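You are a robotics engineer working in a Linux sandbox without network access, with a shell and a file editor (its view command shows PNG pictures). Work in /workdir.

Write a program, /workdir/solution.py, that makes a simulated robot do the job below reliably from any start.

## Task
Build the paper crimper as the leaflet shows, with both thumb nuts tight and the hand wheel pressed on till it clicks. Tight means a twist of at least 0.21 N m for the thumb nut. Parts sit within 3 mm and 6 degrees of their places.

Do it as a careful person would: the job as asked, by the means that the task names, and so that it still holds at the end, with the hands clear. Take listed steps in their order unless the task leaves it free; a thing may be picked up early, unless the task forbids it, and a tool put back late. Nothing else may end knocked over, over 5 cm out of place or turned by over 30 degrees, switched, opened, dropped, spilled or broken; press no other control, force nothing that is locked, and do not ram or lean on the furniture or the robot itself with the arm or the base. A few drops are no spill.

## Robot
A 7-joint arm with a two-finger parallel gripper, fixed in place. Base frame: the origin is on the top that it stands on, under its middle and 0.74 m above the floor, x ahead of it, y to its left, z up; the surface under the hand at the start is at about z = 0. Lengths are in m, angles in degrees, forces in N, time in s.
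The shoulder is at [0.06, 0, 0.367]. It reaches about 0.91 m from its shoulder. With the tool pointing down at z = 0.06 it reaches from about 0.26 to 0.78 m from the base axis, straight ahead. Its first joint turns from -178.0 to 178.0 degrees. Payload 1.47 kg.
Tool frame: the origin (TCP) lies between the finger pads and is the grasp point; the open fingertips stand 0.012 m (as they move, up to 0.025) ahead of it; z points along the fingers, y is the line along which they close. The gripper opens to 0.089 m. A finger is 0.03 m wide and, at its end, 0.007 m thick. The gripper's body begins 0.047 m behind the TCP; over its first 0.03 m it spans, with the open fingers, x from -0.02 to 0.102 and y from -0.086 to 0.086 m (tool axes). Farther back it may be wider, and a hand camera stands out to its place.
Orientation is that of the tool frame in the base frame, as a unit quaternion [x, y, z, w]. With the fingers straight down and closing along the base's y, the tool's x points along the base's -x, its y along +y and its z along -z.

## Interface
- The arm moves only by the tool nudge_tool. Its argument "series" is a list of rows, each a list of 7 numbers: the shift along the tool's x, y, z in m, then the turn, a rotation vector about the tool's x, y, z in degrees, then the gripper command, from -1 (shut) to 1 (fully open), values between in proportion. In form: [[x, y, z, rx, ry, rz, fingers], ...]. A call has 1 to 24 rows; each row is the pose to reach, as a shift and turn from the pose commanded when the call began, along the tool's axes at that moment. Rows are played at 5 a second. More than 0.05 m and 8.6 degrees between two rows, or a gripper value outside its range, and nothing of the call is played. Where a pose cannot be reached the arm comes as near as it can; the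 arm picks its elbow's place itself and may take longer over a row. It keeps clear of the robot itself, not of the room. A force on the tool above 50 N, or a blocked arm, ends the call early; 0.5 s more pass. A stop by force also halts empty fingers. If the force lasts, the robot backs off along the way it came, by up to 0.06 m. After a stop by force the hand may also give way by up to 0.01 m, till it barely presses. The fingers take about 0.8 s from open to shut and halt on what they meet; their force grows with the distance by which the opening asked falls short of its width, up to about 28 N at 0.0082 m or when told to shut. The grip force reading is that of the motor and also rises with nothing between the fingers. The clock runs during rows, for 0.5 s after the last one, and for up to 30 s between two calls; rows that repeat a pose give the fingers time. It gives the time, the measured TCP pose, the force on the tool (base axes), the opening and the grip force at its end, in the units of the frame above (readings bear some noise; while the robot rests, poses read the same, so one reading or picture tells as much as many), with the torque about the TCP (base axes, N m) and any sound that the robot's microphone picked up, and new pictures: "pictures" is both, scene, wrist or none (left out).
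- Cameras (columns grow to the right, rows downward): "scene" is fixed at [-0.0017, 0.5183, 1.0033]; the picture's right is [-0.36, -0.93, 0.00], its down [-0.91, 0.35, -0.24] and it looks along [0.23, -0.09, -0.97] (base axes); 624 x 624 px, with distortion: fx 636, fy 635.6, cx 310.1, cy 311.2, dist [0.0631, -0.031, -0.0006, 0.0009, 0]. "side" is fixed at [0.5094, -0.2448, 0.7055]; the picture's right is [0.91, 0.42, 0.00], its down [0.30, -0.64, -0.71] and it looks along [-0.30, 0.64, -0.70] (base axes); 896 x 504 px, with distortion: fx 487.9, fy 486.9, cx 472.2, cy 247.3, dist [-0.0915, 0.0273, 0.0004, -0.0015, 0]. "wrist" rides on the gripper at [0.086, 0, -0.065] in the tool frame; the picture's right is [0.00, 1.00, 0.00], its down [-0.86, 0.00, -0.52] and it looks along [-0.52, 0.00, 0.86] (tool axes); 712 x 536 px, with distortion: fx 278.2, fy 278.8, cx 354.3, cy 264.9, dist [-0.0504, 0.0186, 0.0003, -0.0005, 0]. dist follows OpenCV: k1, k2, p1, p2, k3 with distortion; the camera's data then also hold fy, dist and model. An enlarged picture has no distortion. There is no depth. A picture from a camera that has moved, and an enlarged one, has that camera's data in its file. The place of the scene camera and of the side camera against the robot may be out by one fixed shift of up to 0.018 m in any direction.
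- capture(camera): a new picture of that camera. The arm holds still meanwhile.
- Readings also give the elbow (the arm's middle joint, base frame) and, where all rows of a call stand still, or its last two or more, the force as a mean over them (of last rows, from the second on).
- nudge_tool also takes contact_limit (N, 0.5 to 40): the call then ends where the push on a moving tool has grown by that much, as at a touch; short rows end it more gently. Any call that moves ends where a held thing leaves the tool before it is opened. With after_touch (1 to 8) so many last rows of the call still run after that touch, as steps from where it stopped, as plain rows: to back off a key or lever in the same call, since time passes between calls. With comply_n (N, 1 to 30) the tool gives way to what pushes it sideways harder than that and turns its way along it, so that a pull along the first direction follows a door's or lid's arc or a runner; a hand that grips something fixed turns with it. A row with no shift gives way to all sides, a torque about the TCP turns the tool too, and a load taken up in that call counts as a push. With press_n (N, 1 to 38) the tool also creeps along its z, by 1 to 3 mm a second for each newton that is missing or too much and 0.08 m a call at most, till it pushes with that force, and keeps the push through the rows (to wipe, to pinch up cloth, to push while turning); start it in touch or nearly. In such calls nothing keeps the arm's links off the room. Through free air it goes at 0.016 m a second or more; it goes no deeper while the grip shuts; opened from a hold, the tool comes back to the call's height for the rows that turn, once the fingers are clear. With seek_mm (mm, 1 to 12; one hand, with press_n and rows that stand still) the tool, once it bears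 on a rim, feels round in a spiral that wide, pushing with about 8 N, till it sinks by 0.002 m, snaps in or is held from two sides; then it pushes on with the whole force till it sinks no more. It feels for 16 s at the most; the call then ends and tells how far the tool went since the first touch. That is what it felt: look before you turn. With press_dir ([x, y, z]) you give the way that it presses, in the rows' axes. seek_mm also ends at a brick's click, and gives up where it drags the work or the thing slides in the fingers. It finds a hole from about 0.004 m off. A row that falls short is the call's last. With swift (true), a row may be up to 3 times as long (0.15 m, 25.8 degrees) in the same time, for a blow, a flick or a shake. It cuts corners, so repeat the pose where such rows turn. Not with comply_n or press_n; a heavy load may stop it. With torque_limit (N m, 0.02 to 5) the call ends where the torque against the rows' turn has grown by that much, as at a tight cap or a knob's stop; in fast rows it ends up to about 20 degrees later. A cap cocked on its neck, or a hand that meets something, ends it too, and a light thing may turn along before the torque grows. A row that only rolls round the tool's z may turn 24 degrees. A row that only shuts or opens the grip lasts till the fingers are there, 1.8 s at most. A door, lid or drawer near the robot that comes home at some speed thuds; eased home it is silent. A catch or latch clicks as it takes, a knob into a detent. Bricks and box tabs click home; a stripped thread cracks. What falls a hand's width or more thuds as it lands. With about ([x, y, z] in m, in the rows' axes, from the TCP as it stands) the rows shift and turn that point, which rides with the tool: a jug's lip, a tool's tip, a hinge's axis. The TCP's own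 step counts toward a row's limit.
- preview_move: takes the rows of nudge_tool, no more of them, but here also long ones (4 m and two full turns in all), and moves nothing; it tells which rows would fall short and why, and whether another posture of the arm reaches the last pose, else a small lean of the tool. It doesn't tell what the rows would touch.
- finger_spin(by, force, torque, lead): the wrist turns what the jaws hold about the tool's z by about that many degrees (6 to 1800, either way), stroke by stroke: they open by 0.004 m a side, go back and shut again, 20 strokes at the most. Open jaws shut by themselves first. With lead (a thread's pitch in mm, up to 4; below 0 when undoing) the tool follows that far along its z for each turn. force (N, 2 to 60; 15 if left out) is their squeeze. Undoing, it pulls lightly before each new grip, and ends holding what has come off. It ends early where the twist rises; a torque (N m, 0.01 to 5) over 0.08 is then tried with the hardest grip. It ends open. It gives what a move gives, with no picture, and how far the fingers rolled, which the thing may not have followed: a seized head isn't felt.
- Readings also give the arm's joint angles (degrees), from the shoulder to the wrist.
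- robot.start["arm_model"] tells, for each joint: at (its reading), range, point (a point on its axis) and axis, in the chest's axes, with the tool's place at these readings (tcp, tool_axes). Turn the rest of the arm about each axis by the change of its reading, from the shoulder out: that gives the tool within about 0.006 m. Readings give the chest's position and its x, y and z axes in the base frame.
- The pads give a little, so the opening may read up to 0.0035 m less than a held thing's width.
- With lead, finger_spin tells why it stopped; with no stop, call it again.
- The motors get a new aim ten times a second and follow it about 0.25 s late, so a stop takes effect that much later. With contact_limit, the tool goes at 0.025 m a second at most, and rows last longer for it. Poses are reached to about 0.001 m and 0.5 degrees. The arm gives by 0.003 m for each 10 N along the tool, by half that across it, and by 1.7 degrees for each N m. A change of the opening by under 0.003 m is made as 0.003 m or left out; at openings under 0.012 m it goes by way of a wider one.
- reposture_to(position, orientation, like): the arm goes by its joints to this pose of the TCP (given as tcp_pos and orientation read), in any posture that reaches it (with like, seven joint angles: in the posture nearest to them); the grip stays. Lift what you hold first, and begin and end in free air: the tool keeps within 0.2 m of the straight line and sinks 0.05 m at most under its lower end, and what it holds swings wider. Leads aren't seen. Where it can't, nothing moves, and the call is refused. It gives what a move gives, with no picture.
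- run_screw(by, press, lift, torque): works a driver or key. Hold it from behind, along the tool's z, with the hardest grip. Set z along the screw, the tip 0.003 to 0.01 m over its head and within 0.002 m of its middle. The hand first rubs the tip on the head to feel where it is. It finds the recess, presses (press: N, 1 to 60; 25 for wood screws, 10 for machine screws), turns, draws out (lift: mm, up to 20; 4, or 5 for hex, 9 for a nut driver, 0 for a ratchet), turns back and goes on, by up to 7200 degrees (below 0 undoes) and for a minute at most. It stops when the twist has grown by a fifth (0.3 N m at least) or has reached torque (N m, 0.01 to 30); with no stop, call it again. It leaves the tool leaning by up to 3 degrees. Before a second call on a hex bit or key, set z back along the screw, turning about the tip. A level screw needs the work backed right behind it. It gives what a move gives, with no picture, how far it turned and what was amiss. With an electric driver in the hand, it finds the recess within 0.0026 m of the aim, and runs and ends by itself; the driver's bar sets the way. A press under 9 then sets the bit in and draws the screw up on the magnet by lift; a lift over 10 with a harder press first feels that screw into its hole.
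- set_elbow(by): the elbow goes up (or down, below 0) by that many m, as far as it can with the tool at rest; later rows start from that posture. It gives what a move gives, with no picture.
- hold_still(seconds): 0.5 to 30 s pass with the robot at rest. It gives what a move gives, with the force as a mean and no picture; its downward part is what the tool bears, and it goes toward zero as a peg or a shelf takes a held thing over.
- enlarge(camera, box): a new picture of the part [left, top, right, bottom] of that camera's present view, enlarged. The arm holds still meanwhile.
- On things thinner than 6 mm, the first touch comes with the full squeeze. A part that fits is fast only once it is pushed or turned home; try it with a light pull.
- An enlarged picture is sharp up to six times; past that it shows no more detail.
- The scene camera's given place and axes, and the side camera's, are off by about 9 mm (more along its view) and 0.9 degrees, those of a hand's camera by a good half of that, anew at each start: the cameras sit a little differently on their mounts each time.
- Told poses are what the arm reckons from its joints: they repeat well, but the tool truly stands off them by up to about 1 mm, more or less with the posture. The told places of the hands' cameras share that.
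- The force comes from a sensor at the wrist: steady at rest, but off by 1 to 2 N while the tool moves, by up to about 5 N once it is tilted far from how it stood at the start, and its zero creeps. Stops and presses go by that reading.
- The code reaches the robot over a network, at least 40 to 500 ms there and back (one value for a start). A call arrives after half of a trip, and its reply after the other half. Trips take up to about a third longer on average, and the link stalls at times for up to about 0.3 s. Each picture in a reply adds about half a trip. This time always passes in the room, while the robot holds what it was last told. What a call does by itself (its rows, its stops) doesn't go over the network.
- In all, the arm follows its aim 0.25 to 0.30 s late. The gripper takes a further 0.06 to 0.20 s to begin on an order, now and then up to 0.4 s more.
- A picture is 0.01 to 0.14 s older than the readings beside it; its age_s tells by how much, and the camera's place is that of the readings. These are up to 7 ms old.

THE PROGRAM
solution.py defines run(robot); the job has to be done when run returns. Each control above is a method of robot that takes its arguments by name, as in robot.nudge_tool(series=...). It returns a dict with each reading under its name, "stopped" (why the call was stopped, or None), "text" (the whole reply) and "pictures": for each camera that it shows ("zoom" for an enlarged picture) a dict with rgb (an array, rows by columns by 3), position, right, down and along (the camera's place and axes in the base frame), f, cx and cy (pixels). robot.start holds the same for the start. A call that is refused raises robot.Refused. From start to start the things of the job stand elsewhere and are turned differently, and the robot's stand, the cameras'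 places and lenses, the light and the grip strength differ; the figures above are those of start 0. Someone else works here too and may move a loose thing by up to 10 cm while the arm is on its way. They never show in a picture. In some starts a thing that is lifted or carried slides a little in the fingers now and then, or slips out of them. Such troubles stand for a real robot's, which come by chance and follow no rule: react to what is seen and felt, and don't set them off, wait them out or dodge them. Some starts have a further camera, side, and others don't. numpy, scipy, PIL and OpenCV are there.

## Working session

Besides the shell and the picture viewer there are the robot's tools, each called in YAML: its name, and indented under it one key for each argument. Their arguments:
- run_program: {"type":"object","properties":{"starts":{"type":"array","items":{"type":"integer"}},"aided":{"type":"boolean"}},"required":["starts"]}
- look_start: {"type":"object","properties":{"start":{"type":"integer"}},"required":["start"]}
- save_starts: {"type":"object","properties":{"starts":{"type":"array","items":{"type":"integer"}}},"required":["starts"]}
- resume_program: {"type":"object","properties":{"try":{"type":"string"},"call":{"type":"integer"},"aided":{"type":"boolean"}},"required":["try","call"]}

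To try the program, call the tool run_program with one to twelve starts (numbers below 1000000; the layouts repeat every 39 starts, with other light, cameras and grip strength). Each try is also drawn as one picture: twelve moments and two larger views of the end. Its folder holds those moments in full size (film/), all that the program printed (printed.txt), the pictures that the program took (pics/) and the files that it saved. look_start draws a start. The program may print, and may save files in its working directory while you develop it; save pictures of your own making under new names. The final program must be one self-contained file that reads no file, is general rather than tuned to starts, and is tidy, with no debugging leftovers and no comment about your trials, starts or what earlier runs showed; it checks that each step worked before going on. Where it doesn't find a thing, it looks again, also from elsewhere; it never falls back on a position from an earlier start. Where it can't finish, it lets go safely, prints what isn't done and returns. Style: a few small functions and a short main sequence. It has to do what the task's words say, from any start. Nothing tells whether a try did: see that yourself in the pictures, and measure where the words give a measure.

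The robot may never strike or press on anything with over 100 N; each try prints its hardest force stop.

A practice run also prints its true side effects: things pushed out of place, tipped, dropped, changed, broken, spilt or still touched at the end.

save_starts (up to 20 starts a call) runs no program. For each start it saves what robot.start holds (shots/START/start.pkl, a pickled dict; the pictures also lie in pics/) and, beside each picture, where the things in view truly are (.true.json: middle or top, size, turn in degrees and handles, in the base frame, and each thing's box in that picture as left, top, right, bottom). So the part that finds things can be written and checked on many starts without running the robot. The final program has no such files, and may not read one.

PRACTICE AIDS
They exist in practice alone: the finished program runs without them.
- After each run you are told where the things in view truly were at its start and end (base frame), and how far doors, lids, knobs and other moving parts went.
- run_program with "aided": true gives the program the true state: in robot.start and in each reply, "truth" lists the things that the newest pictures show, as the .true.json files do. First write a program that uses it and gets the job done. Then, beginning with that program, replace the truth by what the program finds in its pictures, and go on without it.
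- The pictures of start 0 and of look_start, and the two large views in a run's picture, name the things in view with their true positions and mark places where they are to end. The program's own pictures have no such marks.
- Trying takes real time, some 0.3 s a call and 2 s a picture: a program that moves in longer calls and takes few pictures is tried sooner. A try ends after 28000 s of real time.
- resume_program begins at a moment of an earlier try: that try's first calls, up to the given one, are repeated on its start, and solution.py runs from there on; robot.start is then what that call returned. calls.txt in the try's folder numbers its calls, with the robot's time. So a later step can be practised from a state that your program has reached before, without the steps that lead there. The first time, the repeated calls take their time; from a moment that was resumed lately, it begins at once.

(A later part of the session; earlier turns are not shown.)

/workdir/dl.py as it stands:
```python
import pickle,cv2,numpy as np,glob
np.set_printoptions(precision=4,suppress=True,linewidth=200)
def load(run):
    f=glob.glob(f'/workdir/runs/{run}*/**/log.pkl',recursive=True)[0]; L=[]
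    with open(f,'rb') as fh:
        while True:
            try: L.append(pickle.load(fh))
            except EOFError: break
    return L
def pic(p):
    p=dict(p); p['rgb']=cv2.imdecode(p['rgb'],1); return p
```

```bash
cd /workdir; cat src/30_vision.py src/35_search.py
```

```text
# ---------------------------------------------------------------- seeing

def camera_pose(picture):
    T = pose(picture['position'])
    T[:3, :3] = Rotation.from_matrix(np.c_[picture['right'], picture['down'], picture['along']]).as_matrix()
    return T


class Camera:
    """The wrist camera: its lens, its place on the tool as told, and as measured."""

    def __init__(self, picture, tool):
        self.f, self.centre = picture['f'], np.array([picture['cx'], picture['cy']])
        self.size = np.array(picture['rgb'].shape[1::-1])
        self.told = inv(tool) @ camera_pose(picture)
        self.mount = self.told.copy()

    def box_round(self, tool, points):
        """The part of the picture, in the picture's own shape, that holds the points."""
        q = apply(inv(tool @ self.mount), points)
        uv = (q[:, :2] / np.maximum(q[:, 2:], 0.02) * self.f + self.centre).clip(0, self.size)
        size = self.size * np.clip(np.max((np.ptp(uv, axis=0) + 24) / self.size), 1 / 6, 1)
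        corner = ((uv.min(0) + uv.max(0) - size) / 2).clip(0, self.size - size)
        return [int(v) for v in (*corner, *(corner + size))]


class View:
    """An undistorted picture, and where the tool stood when it was taken."""

    def __init__(self, camera, picture, tcp, opening):
        self.camera, self.rgb = camera, picture['rgb']
        self.f, self.centre = picture['f'], np.array([picture['cx'], picture['cy']])
        self.size = np.array(self.rgb.shape[1::-1])
        self.image = np.sqrt(self.rgb.astype(np.float32) + 4) * 16
        self.tool = camera_pose(picture) @ inv(camera.told)
        self.tool[:3, 3] = tcp
        self.hand = hand_shape(opening)

    @property
    def eye(self):
        return self.tool @ self.camera.mount

    def pixels(self, points):
        q = apply(inv(self.eye), points)
        return q[..., :2] / np.maximum(q[..., 2:], 1e-3) * self.f + self.centre

    def on_plane(self, pixel, height):
        """The point at that height that a pixel shows."""
        ray = self.eye[:3, :3] @ np.r_[(pixel - self.centre) / self.f, 1]
        return self.eye[:3, 3] + ray * (height - self.eye[2, 3]) / ray[2]

    def shows(self, points, others=()):
        """Which points lie in the picture, hidden neither by the hand nor by the other things."""
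        uv, eye = self.pixels(points), self.eye[:3, 3]
        seen = (uv > 4).all(1) & (uv < self.size - 4).all(1)
        nearer = points + unit(eye - points) * 0.8 * MM
        for shape, T in [(self.hand, self.tool)] + [(kind.shape, T) for kind, T in others]:
            seen[seen] = ~shape.blocks(apply(inv(T), eye), apply(inv(T), nearer[seen]))
        return seen

    def edges(self, kind, T, others=()):
        """The edge points of a part that show: places, pixels and normals in the picture."""
        points, dirs, _ = kind.shape.outline(apply(inv(T), self.eye[:3, 3]))
        points, dirs = apply(T, points), dirs @ T[:3, :3].T
        seen = self.shows(points, others)
        points, uv = points[seen], self.pixels(points[seen])
        along = unit(self.pixels(points + dirs[seen] * 0.1 * MM) - uv)
        return points, uv, along[:, ::-1] * [-1, 1]

    def contrast(self, uv, normals, reach):
        """How sharply the colour changes along each normal, pixel by pixel from -reach to reach."""
        steps = np.arange(-reach - 4, reach + 5)[None, :, None] * normals[:, None] + uv[:, None]
        strip = 0
        for aside in range(-3, 4):
            grid = (steps + aside * normals[:, None, ::-1] * [-1, 1]).astype(np.float32)
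            strip = strip + cv2.remap(self.image, grid, None, cv2.INTER_LINEAR, borderMode=cv2.BORDER_REPLICATE)
        return np.linalg.norm(gaussian_filter1d(strip / 7, 1.0, axis=1, order=1), axis=2)[:, 4:-4]


def nearest_edges(contrast):
    """Per row, how far from the middle the likeliest edge lies, and whether there is one."""
    reach = contrast.shape[1] // 2
    before, here, after = contrast[:, :-2], contrast[:, 1:-1], contrast[:, 2:]
    offsets = np.arange(1 - reach, reach) + 0.5 * (before - after) / np.minimum(before - 2 * here + after, -1e-6)
    peaks = (here > before) & (here >= after) & (here > 1.5)
    merit = peaks * np.minimum(here, 8) * np.exp(-0.5 * (offsets / (0.6 * reach)) ** 2)
    best = np.arange(len(merit)), merit.argmax(1)
    return offsets[best], merit[best] > 0


def edge_rows(views, kind, T, axes, others, reach):
    """For all edge points: how far they move (pixels for each mm or degree of the part),
    and the contrast along their normals."""
    slopes, contrasts = [np.zeros((0, 6))], [np.zeros((0, 2 * reach + 1))]
    for view in views:
        points, uv, normals = view.edges(kind, T, others)
        if len(points):
            q = apply(inv(view.eye), points)
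            push = np.c_[normals, -dot(normals, q[:, :2]) / q[:, 2]] * view.f / q[:, 2:] @ view.eye[:3, :3].T @ axes
            lever = (points - apply(T, kind.middle)) @ axes
            slopes.append(np.c_[push * MM, np.radians(np.cross(lever, push))])
            contrasts.append(view.contrast(uv, normals, reach))
    return np.vstack(slopes), np.vstack(contrasts)


def shifted(kind, T, step, axes):
    """A pose after a step (mm, degrees) along and about the axes, through the part's middle."""
    pivot = pose(apply(T, kind.middle))
    pivot[:3, :3] = axes
    return pivot @ pose(step[:3] * MM, step[3:]) @ inv(pivot) @ T


def best_step(slopes, contrast, spread):
    """The step, within about twice the spread, that lays the most edge points on edges."""
    reach, rng = contrast.shape[1] // 2, np.random.default_rng(0)
    pick = rng.permutation(len(slopes))[:400]
    merit = contrast[pick] / (contrast[pick] + 4)
    merit -= gaussian_filter1d(merit, 6, axis=1)
    steps = np.zeros((1, 6))
    for scale, blur in ((1, 2.5), (0.4, 2), (0.2, 1.2), (0.1, 0.7)):
        tried = steps[rng.integers(len(steps), size=2500)] + rng.normal(size=(2500, 6)) * spread * scale
        steps = np.vstack([steps, tried])
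        columns = np.rint(steps @ slopes[pick].T + reach).astype(int).clip(0, 2 * reach)
        score = gaussian_filter1d(merit, blur, axis=1)[np.arange(len(pick)), columns].mean(1)
        steps = steps[np.argsort(0.001 * np.sum((steps / spread) ** 2, 1) - score)[:25]]
    return steps[0]


def fit(views, kind, T, spread, others=(), axes=np.eye(3)):
    """Refine a part's pose, known to the spread (mm, degrees), till its edges lie on those in the views.
    Gives the pose and the share of its edge points that were found."""
    spread, total, share = np.asarray(spread, float), np.zeros(6), 0.0
    for reach in (48, 8, 5, 4, 4):
        slopes, contrast = edge_rows(views, kind, T, axes, others, reach)
        if len(slopes) < 20:
            return T, 0.0
        if reach > 8:
            step = best_step(slopes, contrast, spread)
        else:
            offsets, found = nearest_edges(contrast)
            step, scale = np.zeros(6), reach / 4
            for _ in range(8):
                weighted = slopes.T * found / (1 + ((offsets - slopes @ step) / scale) ** 2) ** 2 / (10 * scale ** 2)
                step = np.linalg.solve(weighted @ slopes + np.diag(spread ** -2),
                                       weighted @ offsets - total / spread ** 2)
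            share = np.mean(found & (np.abs(offsets - slopes @ step) < 1.5))
        T, total = shifted(kind, T, step, axes), total + step
    return T, share


def calibrate(camera, sightings):
    """Set the camera's place on the tool so that the frame, as fitted in several views, stands in one place,
    level on the bench. Gives that place and the worst disagreement."""
    seen = [(view.tool, inv(view.eye) @ T) for view, T in sightings]

    def solution(x):
        return camera.told @ pose(x[:3] * MM, x[3:6]), pose(x[6:9] * MM, x[9:]) @ pose(turn=Z * yaw)

    def misses(x):
        mount, frame = solution(x)
        gaps = [pose(-FRAME.middle) @ inv(frame) @ tool @ mount @ T @ pose(FRAME.middle) for tool, T in seen]
        return np.concatenate([np.r_[gap[:3, 3] / (0.3 * MM), turn_of(gap) / 0.1] for gap in gaps]
                              + [x[:3] / 10, x[3:6] / 0.6, x[8:9] / 1.5, x[9:11] / 0.1])

    first = sightings[0][1]
    yaw = yaw_of(first)
    best = least_squares(misses, np.r_[np.zeros(6), first[:2, 3] / MM, np.zeros(4)], loss='soft_l1')
    camera.mount, frame = solution(best.x)
    return frame, np.abs(best.fun).max()


def ramp(x, zero, one):
    return np.clip((x - zero) / (one - zero), 0, 1)


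def likeness(rgb, colour):
    """How much each pixel looks like the colour, from 0 to 1."""
    hue, saturation, value = cv2.split(cv2.cvtColor(cv2.blur(rgb, (2, 2)).astype(np.float32) + 4, cv2.COLOR_RGB2HSV))
    grey, shade = ramp(saturation, 0.32, 0.2), np.log(value)
    if colour in ('white', 'black'):
        return grey * (ramp(shade, 4.3, 5.5) if colour == 'white' else ramp(shade, 5.0, 3.6))
    if colour == 'steel':
        return grey * ramp(cv2.blur(np.abs(shade - cv2.blur(shade, (7, 7))), (5, 5)), 0.01, 0.1)
    middle, width, least = {'teal': (190, 24, 0.12), 'pink': (347, 30, 0.2), 'brass': (46, 22, 0.42)}[colour]
    return ramp(np.abs(wrap(hue - middle)), width, 0.6 * width) * ramp(saturation, least, least + 0.12)


def grain(rgb):
    """The direction of the edge through each pixel, as a complex number of twice its angle."""
    shade = np.sqrt(rgb.astype(np.float32) + 4) * 16
    slope = np.sum((np.gradient(shade, axis=1) + 1j * np.gradient(shade, axis=0)) ** 2, 2)
    return -slope / (np.abs(slope) + 16)


def lattice(columns, rows):
    return np.dstack([*np.mgrid[-rows:rows + 1, -columns:columns + 1][::-1] * CELL, np.zeros((2 * rows + 1, 2 * columns + 1))])


@functools.cache
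def stencils(kind, rest):
    """A part at rest as seen from above: the height of its edges and, for each yaw, their grain and its footprint."""
    T, size = kind.rests[rest], np.abs(kind.rests[rest][:3, :3]) @ kind.body
    points, dirs, _ = kind.shape.outline(apply(inv(T), 5 * Z))
    level = np.abs(dirs @ T[2, :3]) < 0.5
    points, dirs = apply(T, points[level]), dirs[level] @ T[:3, :3].T
    radius, found = int((np.linalg.norm(points[:, :2], axis=1).max() + 10 * MM) / CELL), {}
    for yaw in range(0, 180, 10 if radius < 40 else 5):
        turn, edges = pose(turn=Z * yaw), np.zeros((2 * radius + 1,) * 2, complex)
        at = np.rint(apply(turn, points) / CELL).astype(int) + radius
        np.add.at(edges, (at[:, 1], at[:, 0]), (apply(turn, dirs) @ [1, 1j, 0]) ** 2 / len(at))
        beyond = (np.abs(apply(inv(turn), lattice(radius, radius))) - size / 2).max(2)
        inside, around = beyond < 0, (beyond > 4 * MM) & (beyond < 10 * MM)
        found[yaw] = np.float32([edges.real, edges.imag, inside / inside.sum() - around / around.sum()])
    return np.median(points[:, 2]), found


@functools.cache
def candidates(view, kind, rest):
    """Scores and poses of the places on the bench that look most like a part at rest, by edges and colour."""
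    height, by_yaw = stencils(kind, rest)
    bench = pose(view.on_plane(view.size / 2, height), Z * yaw_of(view.eye))
    grid = apply(bench, lattice(230, 190))
    uv = view.pixels(grid).astype(np.float32)
    plan = cv2.remap(view.rgb, uv, None, cv2.INTER_LINEAR, borderMode=cv2.BORDER_REPLICATE)
    known, edges = ((uv > 0) & (uv < view.size)).all(2), grain(plan)
    layers = np.float32([edges.real * known, edges.imag * known, likeness(plan, kind.colour)])
    scores = np.array([sum(cv2.filter2D(layer, -1, kernel) for layer, kernel in zip(layers, kernels)) * known
                       for kernels in by_yaw.values()])
    best, found = scores.max(0), []
    for _ in range(8):
        i, j = np.unravel_index(best.argmax(), best.shape)
        yaw = yaw_of(bench) + list(by_yaw)[scores[:, i, j].argmax()]
        found.append((best[i, j], pose(grid[i, j] * [1, 1, 0], Z * yaw) @ kind.rests[rest]))
        cv2.circle(best, (int(j), int(i)), int((kind.body.min() / 2 + 15 * MM) / CELL), 0, -1)
    return found


def slide(view, kind, T):
    """Turn and shift a part on the bench till its edges run most like those in the view. Gives score and pose."""
    field, best = grain(view.rgb), (0, T)
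    shifts = np.mgrid[-20:21, -20:21].reshape(2, -1).T
    middle, step = apply(T, kind.middle), np.degrees(3.5 * MM / np.linalg.norm(kind.corners - kind.middle, axis=1).max())
    for yaw in np.add.outer(range(0, 360 // len(kind.turns) if T[2, 2] > 0.9 else 360, 90), step * np.arange(-4, 5)).ravel():
        turned = shifted(kind, T, np.r_[0, 0, 0, Z * yaw], np.eye(3))
        _, uv, normals = view.edges(kind, turned)
        if len(uv) > 20:
            some = np.random.default_rng(0).permutation(len(uv))[:200]
            at = (np.rint(uv[some]).astype(int) + shifts[:, None]).clip(0, view.size - 1)
            scores = -np.real(field[at[..., 1], at[..., 0]] @ (normals[some] @ [1, -1j]) ** 2) / len(some)
            if scores.max() > best[0]:
                shift = view.on_plane(view.pixels(middle) + shifts[scores.argmax()], middle[2]) - middle
                best = scores.max(), pose(shift) @ turned
    return best[0] * view.shows(apply(best[1], kind.corners)).mean(), best[1]
```

```bash
cd /workdir; cat src/40_arm.py src/45_plan.py src/50_job.py; cat dev.py dv.py
```

```text
# ---------------------------------------------------------------- moving

FULL_OPENING = 0.0887
CLEAR = 0.22  # a height of the TCP at which hand and load pass over everything on the bench
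SHOULDER = np.array([0.06, 0, 0.367])


def facing_down(at, heading, pitch=0):
    """A tool pose with the fingers down and the camera towards the heading, raised by the pitch."""
    return pose(at, Z * heading) @ pose(turn=X * 180) @ pose(turn=Y * pitch)


def bearing(point):
    return np.degrees(np.arctan2(point[1], point[0] - SHOULDER[0]))


def stretch(T):
    """How far the wrist stands from the shoulder in a tool pose; 1 is the straight arm."""
    wrist = apply(T, -0.247 * Z) - SHOULDER
    return np.linalg.norm(wrist - 0.076 * unit(wrist - dot(wrist, T[:3, 2]) * T[:3, 2])) / 0.649


def to_polar(T):
    """Radius, height, bearing, roll and lean of a tool pose. Mixing these keeps the wrist inside its range."""
    at, around = T[:3, 3], bearing(T[:3, 3])
    T = pose(turn=-Z * around) @ T
    lean = unit(np.cross(T[:3, 2], Z)) * np.degrees(np.arccos(np.clip(-T[2, 2], -1, 1)))
    return np.r_[np.linalg.norm((at - SHOULDER)[:2]), at[2], around, yaw_of(pose(turn=-lean) @ T), lean[:2]]


def from_polar(radius, height, around, roll, *lean):
    return pose(SHOULDER * X, Z * around) @ pose([radius, 0, height], [*lean, 0]) @ facing_down([0, 0, 0], roll)


def way_through(poses, step):
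    """Poses, close enough for one row each, on the way through the given ones."""
    way = []
    for a, b in zip(map(to_polar, poses), map(to_polar, poses[1:])):
        d = b - a
        length = np.linalg.norm([d[0], d[1], np.radians(d[2]) * max(a[0], b[0])])
        count = int(max(length / step, (abs(d[2] + d[3]) + 0.5 * abs(d[2]) + np.linalg.norm(d[4:])) / 8)) + 1
        way += [from_polar(*(a + d * (i + 1) / count)) for i in range(count)]
    return way


def raised(T, by):
    return pose(Z * by) @ T


def overhead(T):
    """A pose near this one from which the arm can swing across the bench."""
    radius, height, around, roll, *_ = to_polar(T)
    return T if height > CLEAR else from_polar(np.clip(radius, 0.25, 0.66), CLEAR, around, roll, 0, 0)


class Arm:
    def __init__(self, robot):
        self.robot, self.now, self.asked = robot, robot.start, FULL_OPENING
        self.camera = Camera(robot.start['pictures']['wrist'], self.tool)

    @property
    def tool(self):
        T = pose(self.now['tcp_pos'])
        T[:3, :3] = Rotation.from_quat(self.now['orientation']).as_matrix()
        return T

    @property
    def opening(self):
        return self.now['opening']

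    def play(self, poses, **options):
        """Go through the poses. Tells whether nothing stopped the arm."""
        start, fingers = self.tool, float(np.clip(2 * self.asked / FULL_OPENING - 1, -1, 1))
        for i in range(0, len(poses), 24):
            steps = [inv(start) @ T for T in poses[i:i + 24]]
            rows = [[*step[:3, 3].tolist(), *turn_of(step).tolist(), fingers] for step in steps]
            self.now = self.robot.nudge_tool(series=rows, **options)
            if self.now['stopped'] or 'out of reach' in self.now['text']:
                return False
            start = start @ steps[-1]
        return True

    def move(self, *poses):
        """Go through the poses and come to rest."""
        return self.play(way_through([self.tool, *poses], 0.04) + [poses[-1]] * 2)

    def travel(self, goal):
        """Go up, across with the elbow upright, and down to the goal."""
        above = overhead(goal)
        if self.tool[2, 3] < CLEAR - 0.01 and not self.move(overhead(self.tool)):
            return False
        _, _, around, roll, *_ = to_polar(above)
        self.now = self.robot.reposture_to(position=above[:3, 3].tolist(), like=[around, 10, 0, 120, 0, 55, -roll],
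                                           orientation=Rotation.from_matrix(above[:3, :3]).as_quat().tolist())
        return not self.now['stopped'] and self.move(goal)

    def feel(self, goal, limit):
        """Creep to the goal, but stop at a push of the limit."""
        return self.play(way_through([self.tool, goal], 2.5 * MM) + [goal], contact_limit=limit)

    def set_fingers(self, opening):
        self.asked = opening
        self.play([self.tool] * 4)

    def enlarge(self, box):
        picture = self.robot.enlarge(camera='wrist', box=box)['pictures']['zoom']
        return View(self.camera, picture, self.now['tcp_pos'], self.opening)

    def view(self, points):
        """An enlarged wrist picture of the points."""
        return self.enlarge(self.camera.box_round(self.tool, points))


# ---------------------------------------------------------------- the leaflet

class Step:
    """A part, its place in the frame (mm), from how far off it goes in, and how it may be held.
    A grip is the fingertips' lowest point on the part (mm), a heading and a pitch."""

    def __init__(self, kind, place, entry, width, grips, end=1):
        self.kind, self.width, self.entry = kind, width * MM, np.array(entry) * MM
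        self.place = pose(turn=Z * 90 * (1 - end)) @ pose(np.array(place) * MM)
        self.grips = [facing_down((tip + Z * 15.5 * abs(np.sin(np.radians(pitch)))) * MM, heading, pitch)
                      @ pose(-Z * fingertip(self.width)) for tip, heading, pitch in grips]


def pair(*details):
    return [Step(*details, end=end) for end in (1, -1)]


STEPS = [
    *pair(SADDLE, (80, 0, 36), 72 * Z, 19, [((0, 6, 7), 90, 0)]),
    Step(DRIVE, (0, 0, 52), 61 * Z, 36, [((0, 0, -7.5), 180, 12)]),
    *pair(SPACER, (80, 0, 52), 56 * Z, 19, [((0, 0, 22), 90, 0)]),
    Step(TOP, (0, 0, 88.4), 25 * Z, 36, [((0, 0, -7.5), 180, 12)]),
    *pair(KEEPER, (80, 0, 88.4), 20 * Z, 19, [((0, 0, 9.5), 90, 0)]),
    *pair(TABLE, (0, 45, 64), 6 * Z, 8, [((46, 0, 7.5), side, pitch) for pitch in (12, 24, 0, -12) for side in (90, -90)]),
    Step(BRIDGE, (0, 0, 108), 21 * Z, 14, [((0, 0, 10), heading, 0) for heading in (180, 0)]),
    *pair(NUT, (80, -20.2, 116), 13 * Z, 27, [((0, 0, 4.5), heading, 0) for heading in (90, 180, 270)]),
    Step(WHEEL, (105, 0, 52), 22 * X, 49.6, [((8, 0, -6), 0, -4)]),
]


# ---------------------------------------------------------------- the job

class Stuck(Exception):
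    """The job can't go on."""


SURE = 0.6  # the share of a part's edges that must be found where it is taken to be
HAND_ROOM = Shape([Prism(rect(-26, 26, -80, 80), -120, -42), Prism(rect(20, 106, -22, 22), -100, -44),
                   Prism(rect(-72, -20, -45, 45), -150, -84), Prism(rect(-20, 20, -55, 55), -42, -8)], step=50)


def look_outs(offset):
    """Tool poses from which the camera sees the near and the far part of the bench, all the way round."""
    rings = [(0.34, 0), (0.44, -35)]
    return [from_polar(radius, 0.33, around + offset, 0, 0, lean) for i, around in enumerate(range(85, -56, -35))
            for radius, lean in rings[::(-1) ** i]]


def within_reach(tool):
    """The tool pose, leant about the fingertips as far as the arm's length calls for, and that lean."""
    tip = pose(apply(tool, 20 * MM * Z), Z * bearing(tool[:3, 3]))
    for lean in range(30):
        leant = tip @ pose(turn=-Y * lean) @ inv(tip) @ tool
        if stretch(leant) < 0.985:
            break
    return leant, lean


class Job:
    def __init__(self, robot):
        self.arm, self.frame, self.fitted, self.survey = Arm(robot), None, [], {}

    @property
    def crimper(self):
        """The frame and the parts in it, with their poses."""
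        return [] if self.frame is None else [(FRAME, self.frame)] + [(s.kind, self.frame @ s.place) for s in self.fitted]

    def go(self, goal):
        if not self.arm.travel(goal):
            raise Stuck('the arm was stopped on its way')

    # -------- finding

    def look_round(self, look_out):
        self.go(look_out)
        view = self.arm.enlarge([110, 0, 602, 325])
        self.survey[look_out.tobytes()] = look_out, view
        return view

    def examine(self, kind, T):
        """Look closely at a place where a part may be. Gives its pose there, or None."""
        views = [self.arm.view(apply(T, kind.corners * 1.2))]
        loose, others = kind is TABLE, self.crimper * (kind is not FRAME)
        spread = np.array([5, 5, 5, 8, 8, 6] if loose else [5, 5, 1, 0.5, 0.5, 6])
        tried = [fit(views, kind, T @ pose(turn=Z * yaw), spread, others)
                 for yaw in range(0, 360 // len(kind.turns), 30 if kind is WHEEL else 180)]
        T, share = fit(views, kind, max(tried, key=lambda found: found[1])[0], spread / 2, others)
        return T if share > SURE else None

    def find(self, kind):
        """Go round the look-outs, the most promising first, till a part of this kind is found."""
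        for offset in (0, 17, -10):
            for look_out in look_outs(offset) * (offset != 0 or not self.survey):
                self.look_round(look_out)
            for look_out, _ in sorted(self.survey.values(), key=lambda seen: -candidates(seen[1], kind, 0)[0][0])[:6]:
                for score, T in candidates(self.look_round(look_out), kind, 0)[:3]:
                    T = self.examine(kind, T) if score > 0.6 else None
                    if T is not None:
                        return T
        raise Stuck(f'no {kind.name} is to be seen')

    def measure_frame(self):
        """Find the frame, and use it to measure where the camera sits on the hand."""
        T, sightings = self.find(FRAME), []
        for roll, pitch in ((-120, 15), (-40, -10), (40, 20), (120, 0)):
            self.go(facing_down(apply(T, 0.09 * Z), bearing(T[:3, 3]) + roll, pitch) @ pose(-0.15 * Z))
            view = self.arm.view(apply(T, FRAME.corners))
            seen, share = fit([view], FRAME, T, [10, 10, 10, 0.5, 0.5, 2])
            sightings += [(view, seen)] * int(share > SURE)
        frame, worst = calibrate(self.arm.camera, sightings)
        self.frame = min((frame @ turn for turn in FRAME.turns), key=lambda T: np.cross(T[:3, 3], T[:3, 0])[2])

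    # -------- picking

    def choose_grip(self, step, T):
        """The part's pose, of those that look alike, and the grip that suit the arm and its surroundings best."""
        points = np.vstack([apply(at, kind.shape.points) for kind, at in self.crimper])

        def cost(option):
            rank, part, grip = option
            tool, lean = within_reach(part @ grip)
            radius, _, _, roll, *_ = to_polar(tool)
            rolls = np.abs([roll, to_polar(self.frame @ step.place @ grip)[3]])
            clash = any(prism.holds(apply(inv(tool), points)).any() for prism in HAND_ROOM.prisms)
            return 100 * (clash + np.sum(rolls > 160)) + 2 * lean + 0.5 * rank + 50 * radius + rolls.sum() / 100

        return min(((rank, T @ turn, grip) for turn in step.kind.turns for rank, grip in enumerate(step.grips)), key=cost)[1:]

    def pick(self, step):
        """Find a part and lift it. Gives its pose in the hand, or None."""
        arm, kind = self.arm, step.kind
        T, grip = self.choose_grip(step, self.find(kind))
        if kind in (DRIVE, TOP):
            T = min((T @ pose(turn=X * a) for a in (-20, 20)), key=lambda T: -to_polar(T @ grip @ pose(-0.1 * Z))[0]) \
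                if to_polar(T @ grip)[0] < 0.2 else T
        arm.asked, views = step.width + 14 * MM, []
        spread = np.array([2, 2, 2, 3, 3, 3] if kind is TABLE else [2, 2, 0.5, 0.3, 0.3, 3])
        for back in (0.09, 0.035, 0):
            goal = within_reach(within_reach(T @ grip)[0] @ pose(-back * Z))[0]
            if not views:
                self.go(goal)
            else:
                arm.feel(goal, 5)
            views.append(arm.view(apply(T, kind.corners * 1.3)))
            seen, share = fit(views[-1:], kind, T, spread, self.crimper)
            if share < SURE or np.linalg.norm((arm.tool - goal)[:3, 3]) > 5 * MM:
                return self.back_off()
            T = fit(views, kind, seen, spread / 2, self.crimper)[0]
        arm.set_fingers(0)
        if abs(arm.opening - step.width) > 3.5 * MM:
            arm.set_fingers(step.width + 14 * MM)
            return self.back_off()
        off = inv(arm.tool) @ T @ grip
        held = pose(off[:3, 3] * [1, 0, 1], turn_of(off) * Y) @ inv(grip)
        arm.move(within_reach(raised(arm.tool, 0.06))[0])
        return held

    def back_off(self):
        self.arm.move(within_reach(self.arm.tool @ pose(-0.09 * Z))[0])
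        self.arm.asked = FULL_OPENING

    # -------- fitting

    def aim(self, step, held, back):
        """Bring the part before its place and look at both. Gives its pose in the hand."""
        arm, kind = self.arm, step.kind
        before = self.frame @ pose(step.entry + unit(step.entry) * back) @ step.place
        arm.move(before @ inv(held))
        view = arm.view(np.vstack([apply(before, kind.corners), before[:3, 3] + 0.05 * np.vstack([np.eye(3), -np.eye(3)])[[0, 1, 3, 4]]]))
        T, share = fit([view], kind, view.tool @ held, [1.5, 0.3, 1.5, 0.5, 3, 0.5], self.crimper, view.tool[:3, :3])
        self.frame, _ = fit([view], FRAME, self.frame, [1, 1, 0.2, 0.05, 0.05, 0.5], self.crimper[1:] + [(kind, T)])
        return inv(view.tool) @ T

    def short(self, step, held):
        """How far the held part stands from its place, along its way in."""
        return dot(apply(inv(self.frame), (self.arm.tool @ held)[:3, 3]) - step.place[:3, 3], unit(step.entry))

    def insert(self, step, held):
        arm = self.arm
        way = self.frame[:3, :3] @ unit(step.entry)
        before = self.frame @ pose(step.entry * (1 + 0.008 / np.linalg.norm(step.entry))) @ step.place @ inv(held)
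        self.go(overhead(before))
        view = arm.view(apply(self.frame, FRAME.corners))
        self.frame, share = fit([view], FRAME, self.frame, [3, 3, 0.3, 0.05, 0.05, 2], self.crimper[1:] + [(step.kind, view.tool @ held)])
        for attempt in range(4):
            held = self.aim(step, held, 8 * MM)
            goal = self.frame @ step.place @ inv(held)
            arm.move(pose(way * (np.linalg.norm(step.entry) + 3 * MM)) @ goal)
            DEV['err']('entry', self, step, held)
            arm.feel(pose(-way * 2 * MM) @ goal, 6)
            DEV['err']('end', self, step, held)
            if step.kind is NUT:
                for _ in range(3):
                    arm.now = arm.robot.finger_spin(by=1800, force=20, torque=0.3, lead=1.25)
                    print(arm.now['text']); DEV['err']('spin', self, step, held)
                    if 'twist' in arm.now['text']: break
                break
            if step.kind is WHEEL:
                for push in (10, 15, 20, 28):
                    arm.play([arm.tool] * 12, press_n=push, press_dir=(-way @ arm.tool[:3, :3]).tolist())
                    print(arm.now['text']); DEV['err']('press', self, step, held)
                    if 'click' in arm.now['text']: break
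                break
            if self.short(step, held) < 1.5 * MM:
                break
        else:
            raise Stuck('no entry')
        arm.set_fingers(step.width + 8 * MM)
        arm.move(raised(arm.tool, max(0.04, 0.165 - arm.tool[2, 3])))
        arm.asked = FULL_OPENING
        arm.move(raised(arm.tool, 0.03))
        T = self.frame @ step.place
        view = arm.view(apply(T, step.kind.corners * 2))
        self.frame, _ = fit([view], FRAME, self.frame, [1, 1, 0.2, 0.05, 0.05, 0.5], self.crimper[1:] + [(step.kind, T)])
        T, share = fit([view], step.kind, self.frame @ step.place, [1.5] * 6, self.crimper)
        e = inv(self.frame @ step.place) @ T
        print('RESULT', step.kind.name, e[:3, 3] * 1000, turn_of(e), round(share, 2))
        self.fitted.append(step)


def run(robot):
    job = Job(robot)
    job.measure_frame()
    for step in STEPS:
        for attempt in range(4):
            held = job.pick(step)
            if held is not None:
                job.insert(step, held)
                break
        else:
            raise Stuck('no pick')


# ================================================================ dev only
import pickle, time as _time, os, builtins, traceback
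from PIL import Image
np.set_printoptions(precision=2, suppress=True, linewidth=200)
def print(*a):
    with open('dev.txt','a') as fh: builtins.print(*a,file=fh)
class Logged:
    def __init__(s,robot):
        s._r=robot; s.start=robot.start; s.Refused=robot.Refused; s.n=0; s.truth={}
        s.write(robot.start,'start',{})
    def write(s,r,name,kw):
        e={k:v for k,v in r.items() if k!='pictures'}
        e['call']=name; e['n']=s.n; e['args']=kw
        e['pictures']={c:{k:(v if k!='rgb' else cv2.imencode('.jpg',v,[1,96])[1]) for k,v in p.items()} for c,p in (r.get('pictures') or {}).items()}
        with open('log.pkl','ab') as fh: pickle.dump(e,fh)
    def __getattr__(s,name):
        f=getattr(s._r,name)
        def call(**kw):
            r=f(**kw); s.n+=1; DEV['n']=s.n
            s.write(r,name,kw)
            st=r.get('stopped')
            if name=='reposture_to': print(f'   [{s.n}] repost t={r["clock"]-DEV.get("t",0):.1f}',np.round(r['joint angles']),np.round(np.array(r['tcp_pos'])-kw['position'],4)*1000)
            DEV['t']=r.get('clock',DEV.get('t',0))
            if st: print(f'   [{s.n}] {name} STOP',st[:24] if 'as much as was asked' in st else st[:200],r.get('contact_force'),r.get('ft_torque'))
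            for l in r.get('text','').split('\n'):
                if 'sound' in l or 'heard' in l or 'click' in l or 'thud' in l or 'out of reach' in l: print(f'   [{s.n}] NOTE',l)
            return r
        return call
DEV={'n':0,'k':0}
def _err(tag,job,step,held):
    e=inv(job.frame@step.place)@job.arm.tool@held; print(f"   [{DEV['n']}] {tag}",e[:3,3]*1000,turn_of(e),job.arm.now['contact_force'],job.arm.opening)
DEV['err']=_err
_fit=fit
def fit(views,kind,T,spread,others=(),axes=np.eye(3)):
    T2,share=_fit(views,kind,T,spread,others,axes)
    DEV['k']+=1
    d=np.r_[(apply(T2,kind.middle)-apply(T,kind.middle))@axes*1000,turn_of(T2@inv(T))@axes]
    print(f"   [{DEV['n']}] f{DEV['k']} {kind.name.split()[1]} {share:.2f} by {d.round(1)} at {(T2[:3,3]*1000).round(1)} {yaw_of(T2):.1f}")
    v=views[-1]; im=v.rgb.copy()
    _,uv,n=v.edges(kind,T2,others)
    if len(uv):
        off,found=nearest_edges(v.contrast(uv,n,4))
        for a,o,g in zip(uv,off,found): cv2.circle(im,tuple((a*16).astype(int)),14,(255,255,0) if g and abs(o)<1.5 else (255,0,0),-1,cv2.LINE_AA,4)
    Image.fromarray(im).save(f"fit{DEV['k']:03d}.jpg",quality=80)
    return T2,share
_run=run
def run(robot):
    t0=_time.time()
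    try: _run(Logged(robot))
    except Exception: print(traceback.format_exc()); builtins.print(traceback.format_exc()[-300:])
    print('real',_time.time()-t0)
import glob,time,json,sys
for f in sorted(glob.glob('/workdir/src/[1-5]*.py')): exec(open(f).read())
from dl import *
from PIL import Image
KINDS={k.name:k for k in (FRAME,SADDLE,SPACER,KEEPER,DRIVE,TOP,TABLE,BRIDGE,NUT,WHEEL)}
def toolpose(e):
    T=pose(e['tcp_pos']); T[:3,:3]=Rotation.from_quat(e['orientation']).as_matrix(); return T
def loadrun(run):
    L=load(run); cam=Camera(pic(L[0]['pictures']['wrist']),toolpose(L[0])); views=[]; last=None; things={}
    for e in L:
        if 'tcp_pos' in e: last=e
        th=e.get('truth') or []; th=th if isinstance(th,list) else th['things']
        for t in th:
            if t['name'] in KINDS: things[(t['name'],*t['centre'])]=t
        if 'zoom' in e['pictures']:
            v=View(cam,pic(e['pictures']['zoom']),last['tcp_pos'],last['opening']); v.n=e['n']; views.append(v)
    return L,cam,views,list(things.values())
def tpose(t):
    k=KINDS[t['name']]; yaw=t['yaw']+(90 if k in (DRIVE,TOP,WHEEL) else 0)
    return k,pose(t['centre'],Z*yaw)@pose(-(k.corners.mean(0))+(Z*.001 if k is FRAME else 0))
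```

```bash
cd /workdir; cat dl.py mont.py t_det2.py; head -c 2500 tab.txt; ls runs; ls runs/* | tail -40; nproc
```

```text
import pickle,cv2,numpy as np,glob
np.set_printoptions(precision=4,suppress=True,linewidth=200)
def load(run):
    f=glob.glob(f'/workdir/runs/{run}*/**/log.pkl',recursive=True)[0]; L=[]
    with open(f,'rb') as fh:
        while True:
            try: L.append(pickle.load(fh))
            except EOFError: break
    return L
def pic(p):
    p=dict(p); p['rgb']=cv2.imdecode(p['rgb'],1); return p
import sys
from PIL import Image, ImageDraw
out=sys.argv[1]; cols=int(sys.argv[2]); w=int(sys.argv[3]); fs=sys.argv[4:]
ims=[Image.open(f).convert('RGB') for f in fs]
h=int(w*ims[0].height/ims[0].width)
W=Image.new('RGB',(cols*w,h*((len(ims)+cols-1)//cols)))
for i,m in enumerate(ims):
    s=min(w/m.width,h/m.height); m=m.resize((int(m.width*s),int(m.height*s)),Image.LANCZOS)
    ImageDraw.Draw(m).text((3,3),fs[i].split('/')[-1],fill=(255,255,0))
    W.paste(m,(i%cols*w,i//cols*h))
W.save(out)
import pickle,glob,numpy as np
np.set_printoptions(suppress=True,linewidth=200)
rec=sum([pickle.load(open(f,'rb')) for f in glob.glob('/tmp/rec*.pkl')],[])
for name in dict.fromkeys(r[0] for r in rec):
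    a=np.array([r[1:] for r in rec if r[0]==name]); p=a[a[:,5]<25]; g=a[a[:,5]>=25]
    print(f'{name:14s} pos',len(p),'starts',len(set(p[:,0])),'e',np.percentile(p[:,4],[0,10,50]).round(2),'d',np.percentile(p[:,5],[50,90,100]).round(),'yaw',np.sort(p[:,6]).round()[-8:],'neg e',np.percentile(g[:,4],[50,90,99,100]).round(2))
== bearing tray
0 [([0.28, 0.6, 0.006], -90.0, 0)] {(0.27, 0.25, 0.012)}
1 [([0.28, 0.6, 0.006], -90.0, 0)] {(0.27, 0.25, 0.012)}
2 [([0.279, 0.597, 0.006], -90.0, 0)] {(0.27, 0.25, 0.012)}
3 [] set()
4 [([0.28, 0.6, 0.006], -90.0, 0)] {(0.27, 0.25, 0.012)}
5 [] set()
6 [] set()
7 [] set()
8 [] set()
9 [([0.278, 0.601, 0.006], -90.0, 0)] {(0.27, 0.25, 0.012)}
10 [([0.28, 0.6, 0.006], -90.0, 0)] {(0.27, 0.25, 0.012)}
11 [([0.28, 0.55, 0.006], -90.0, 0)] {(0.27, 0.25, 0.012)}
12 [] set()
13 [] set()
14 [([0.28, 0.5, 0.006], -90.0, 0)] {(0.27, 0.25, 0.012)}
15 [] set()
16 [([0.28, 0.5, 0.006], -90.0, 0)] {(0.27, 0.25, 0.012)}
17 [] set()
18 [] set()
19 [] set()
20 [] set()
21 [([0.28, 0.55, 0.006], -90.0, 0)] {(0.27, 0.25, 0.012)}
22 [] set()
23 [([0.28, 0.6, 0.006], -90.0, 0)] {(0.27, 0.25, 0.012)}
24 [] set()
25 [] set()
26 [] set()
27 [([0.291, 0.598, 0.006], -93.0, 0)] {(0.27, 0.25, 0.012)}
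28 [([0.28, 0.5, 0.006], -90.0, 0)] {(0.27, 0.25, 0.012)}
29 [([0.28, 0.6, 0.006], -90.0, 0)] {(0.27, 0.25, 0.012)}
30 [] set()
31 [([0.622, 0.226, 0.006], -135.0, 0)] {(0.27, 0.25, 0.012)}
32 [([0.29, 0.504, 0.006], -91.0, 0)] {(0.27, 0.25, 0.012)}
33 [([0.28, 0.5, 0.006], -90.0, 0)] {(0.27, 0.25, 0.012)}
34 [] set()
35 [([0.28, 0.55, 0.006], -90.0, 0)] {(0.27, 0.25, 0.012)}
36 [] set()
37 [] set()
38 [([0.28, 0.6, 0.006], -90.0, 0)] {(0.27, 0.25, 0.012)}
39 [([0.28, 0.6, 0.006], -90.0, 0)] {(0.27, 0.25, 0.012)}
== black keeper
0 [([0.2, 0.51, 0.013], -90.0, 0), ([0.2, 0.69, 0.013], -90.0, 0)] {(0.019, 0.032, 0.019)}
1 [([0.2, 0.51, 0.013], -90.0, 0), ([0.2, 0.69, 0.013], -90.0, 0)] {(0.019, 0.032, 0.019)}
2 [([0.199, 0.508, 0.013], -90.0, 0), ([0.2, 0.688, 0.013], -90.0, 0)] {(0.019, 0.032, 0.019)}
3 [([0.2, 0.46, 0.013], -90.0, 0), ([0.2, 0.64, 0.013], -90.0, 0)] {(0.019, 0.032, 0.019)}
4 [([0.2, 0.51, 0.013], -90.0, 0), ([0.2, 0.69, 0.013], -90.0, 0)] {(0.019, 0.032, 0.019)}
5 [([0.2, 0.41, 0.013], -90.0, 0), ([0.2, 0.59, 0.013], -90.0, 0)] {(0.019, 0.032, 0.019)}
6 [([0.211, 0.415, 0.013], -90.0, 0), ([0.21, 0.595, 0.013], -90.0, 0)] {(0.019, 0.032, 0.019)}
7 [([0.197, 0.504, 0.013], -89.0, 0), ([0.193, 0.684, 0.013], -89.0, 0)] {(0.019, 0.032, 0.019)}
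8 [([0.502, 0.219, 0.013], -135.0, 0), ([0.629, 0.346, 0.013], -135.0, 0)] {(0.019, 0.032, 0.019)}
9 [([0.198, 0.511, 0.013], -90.0, 0), ([0.198, 0.691, 0.013], -90.0, 0)] {(0.019, 0.032, 0.019)}
10 [([0.2, 0.51, 0.013], -90.0, 0), ([0.2, 0.69, 0.013], -90.0, 0)] {(0.019, 0.032, 0.019)}
11 [([0.2, 0.46, 0.013], -90.002_start1
004_start0
005_start0
006_start0
007_start0
008_start0
009_start0
010_start0
011_start0
012_start0
013_start41
013_start44
013_start45
013_start47
013_start49
013_start53
013_start54
013_start61
013_start69
013_start70
013_start73
013_start77
014_start40
014_start41
014_start44
014_start47
014_start48
014_start49
014_start53
014_start54
014_start70
014_start72
014_start73
014_start77
015_start53
015_start78
016_start40
016_start47
016_start53
016_start78
fit138.jpg
fit139.jpg
fit140.jpg
fit141.jpg
fit142.jpg
fit143.jpg
fit144.jpg
fit145.jpg
fit146.jpg
fit147.jpg
fit148.jpg
fit149.jpg
fit150.jpg
fit151.jpg
fit152.jpg
fit153.jpg
fit154.jpg
fit155.jpg
fit156.jpg
fit157.jpg
fit158.jpg
fit159.jpg
fit160.jpg
fit161.jpg
fit162.jpg
fit163.jpg
fit164.jpg
fit165.jpg
fit166.jpg
fit167.jpg
fit168.jpg
fit169.jpg
fit170.jpg
fit171.jpg
fit172.jpg
fit173.jpg
log.pkl
pics
printed.txt
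solution.py
2
```

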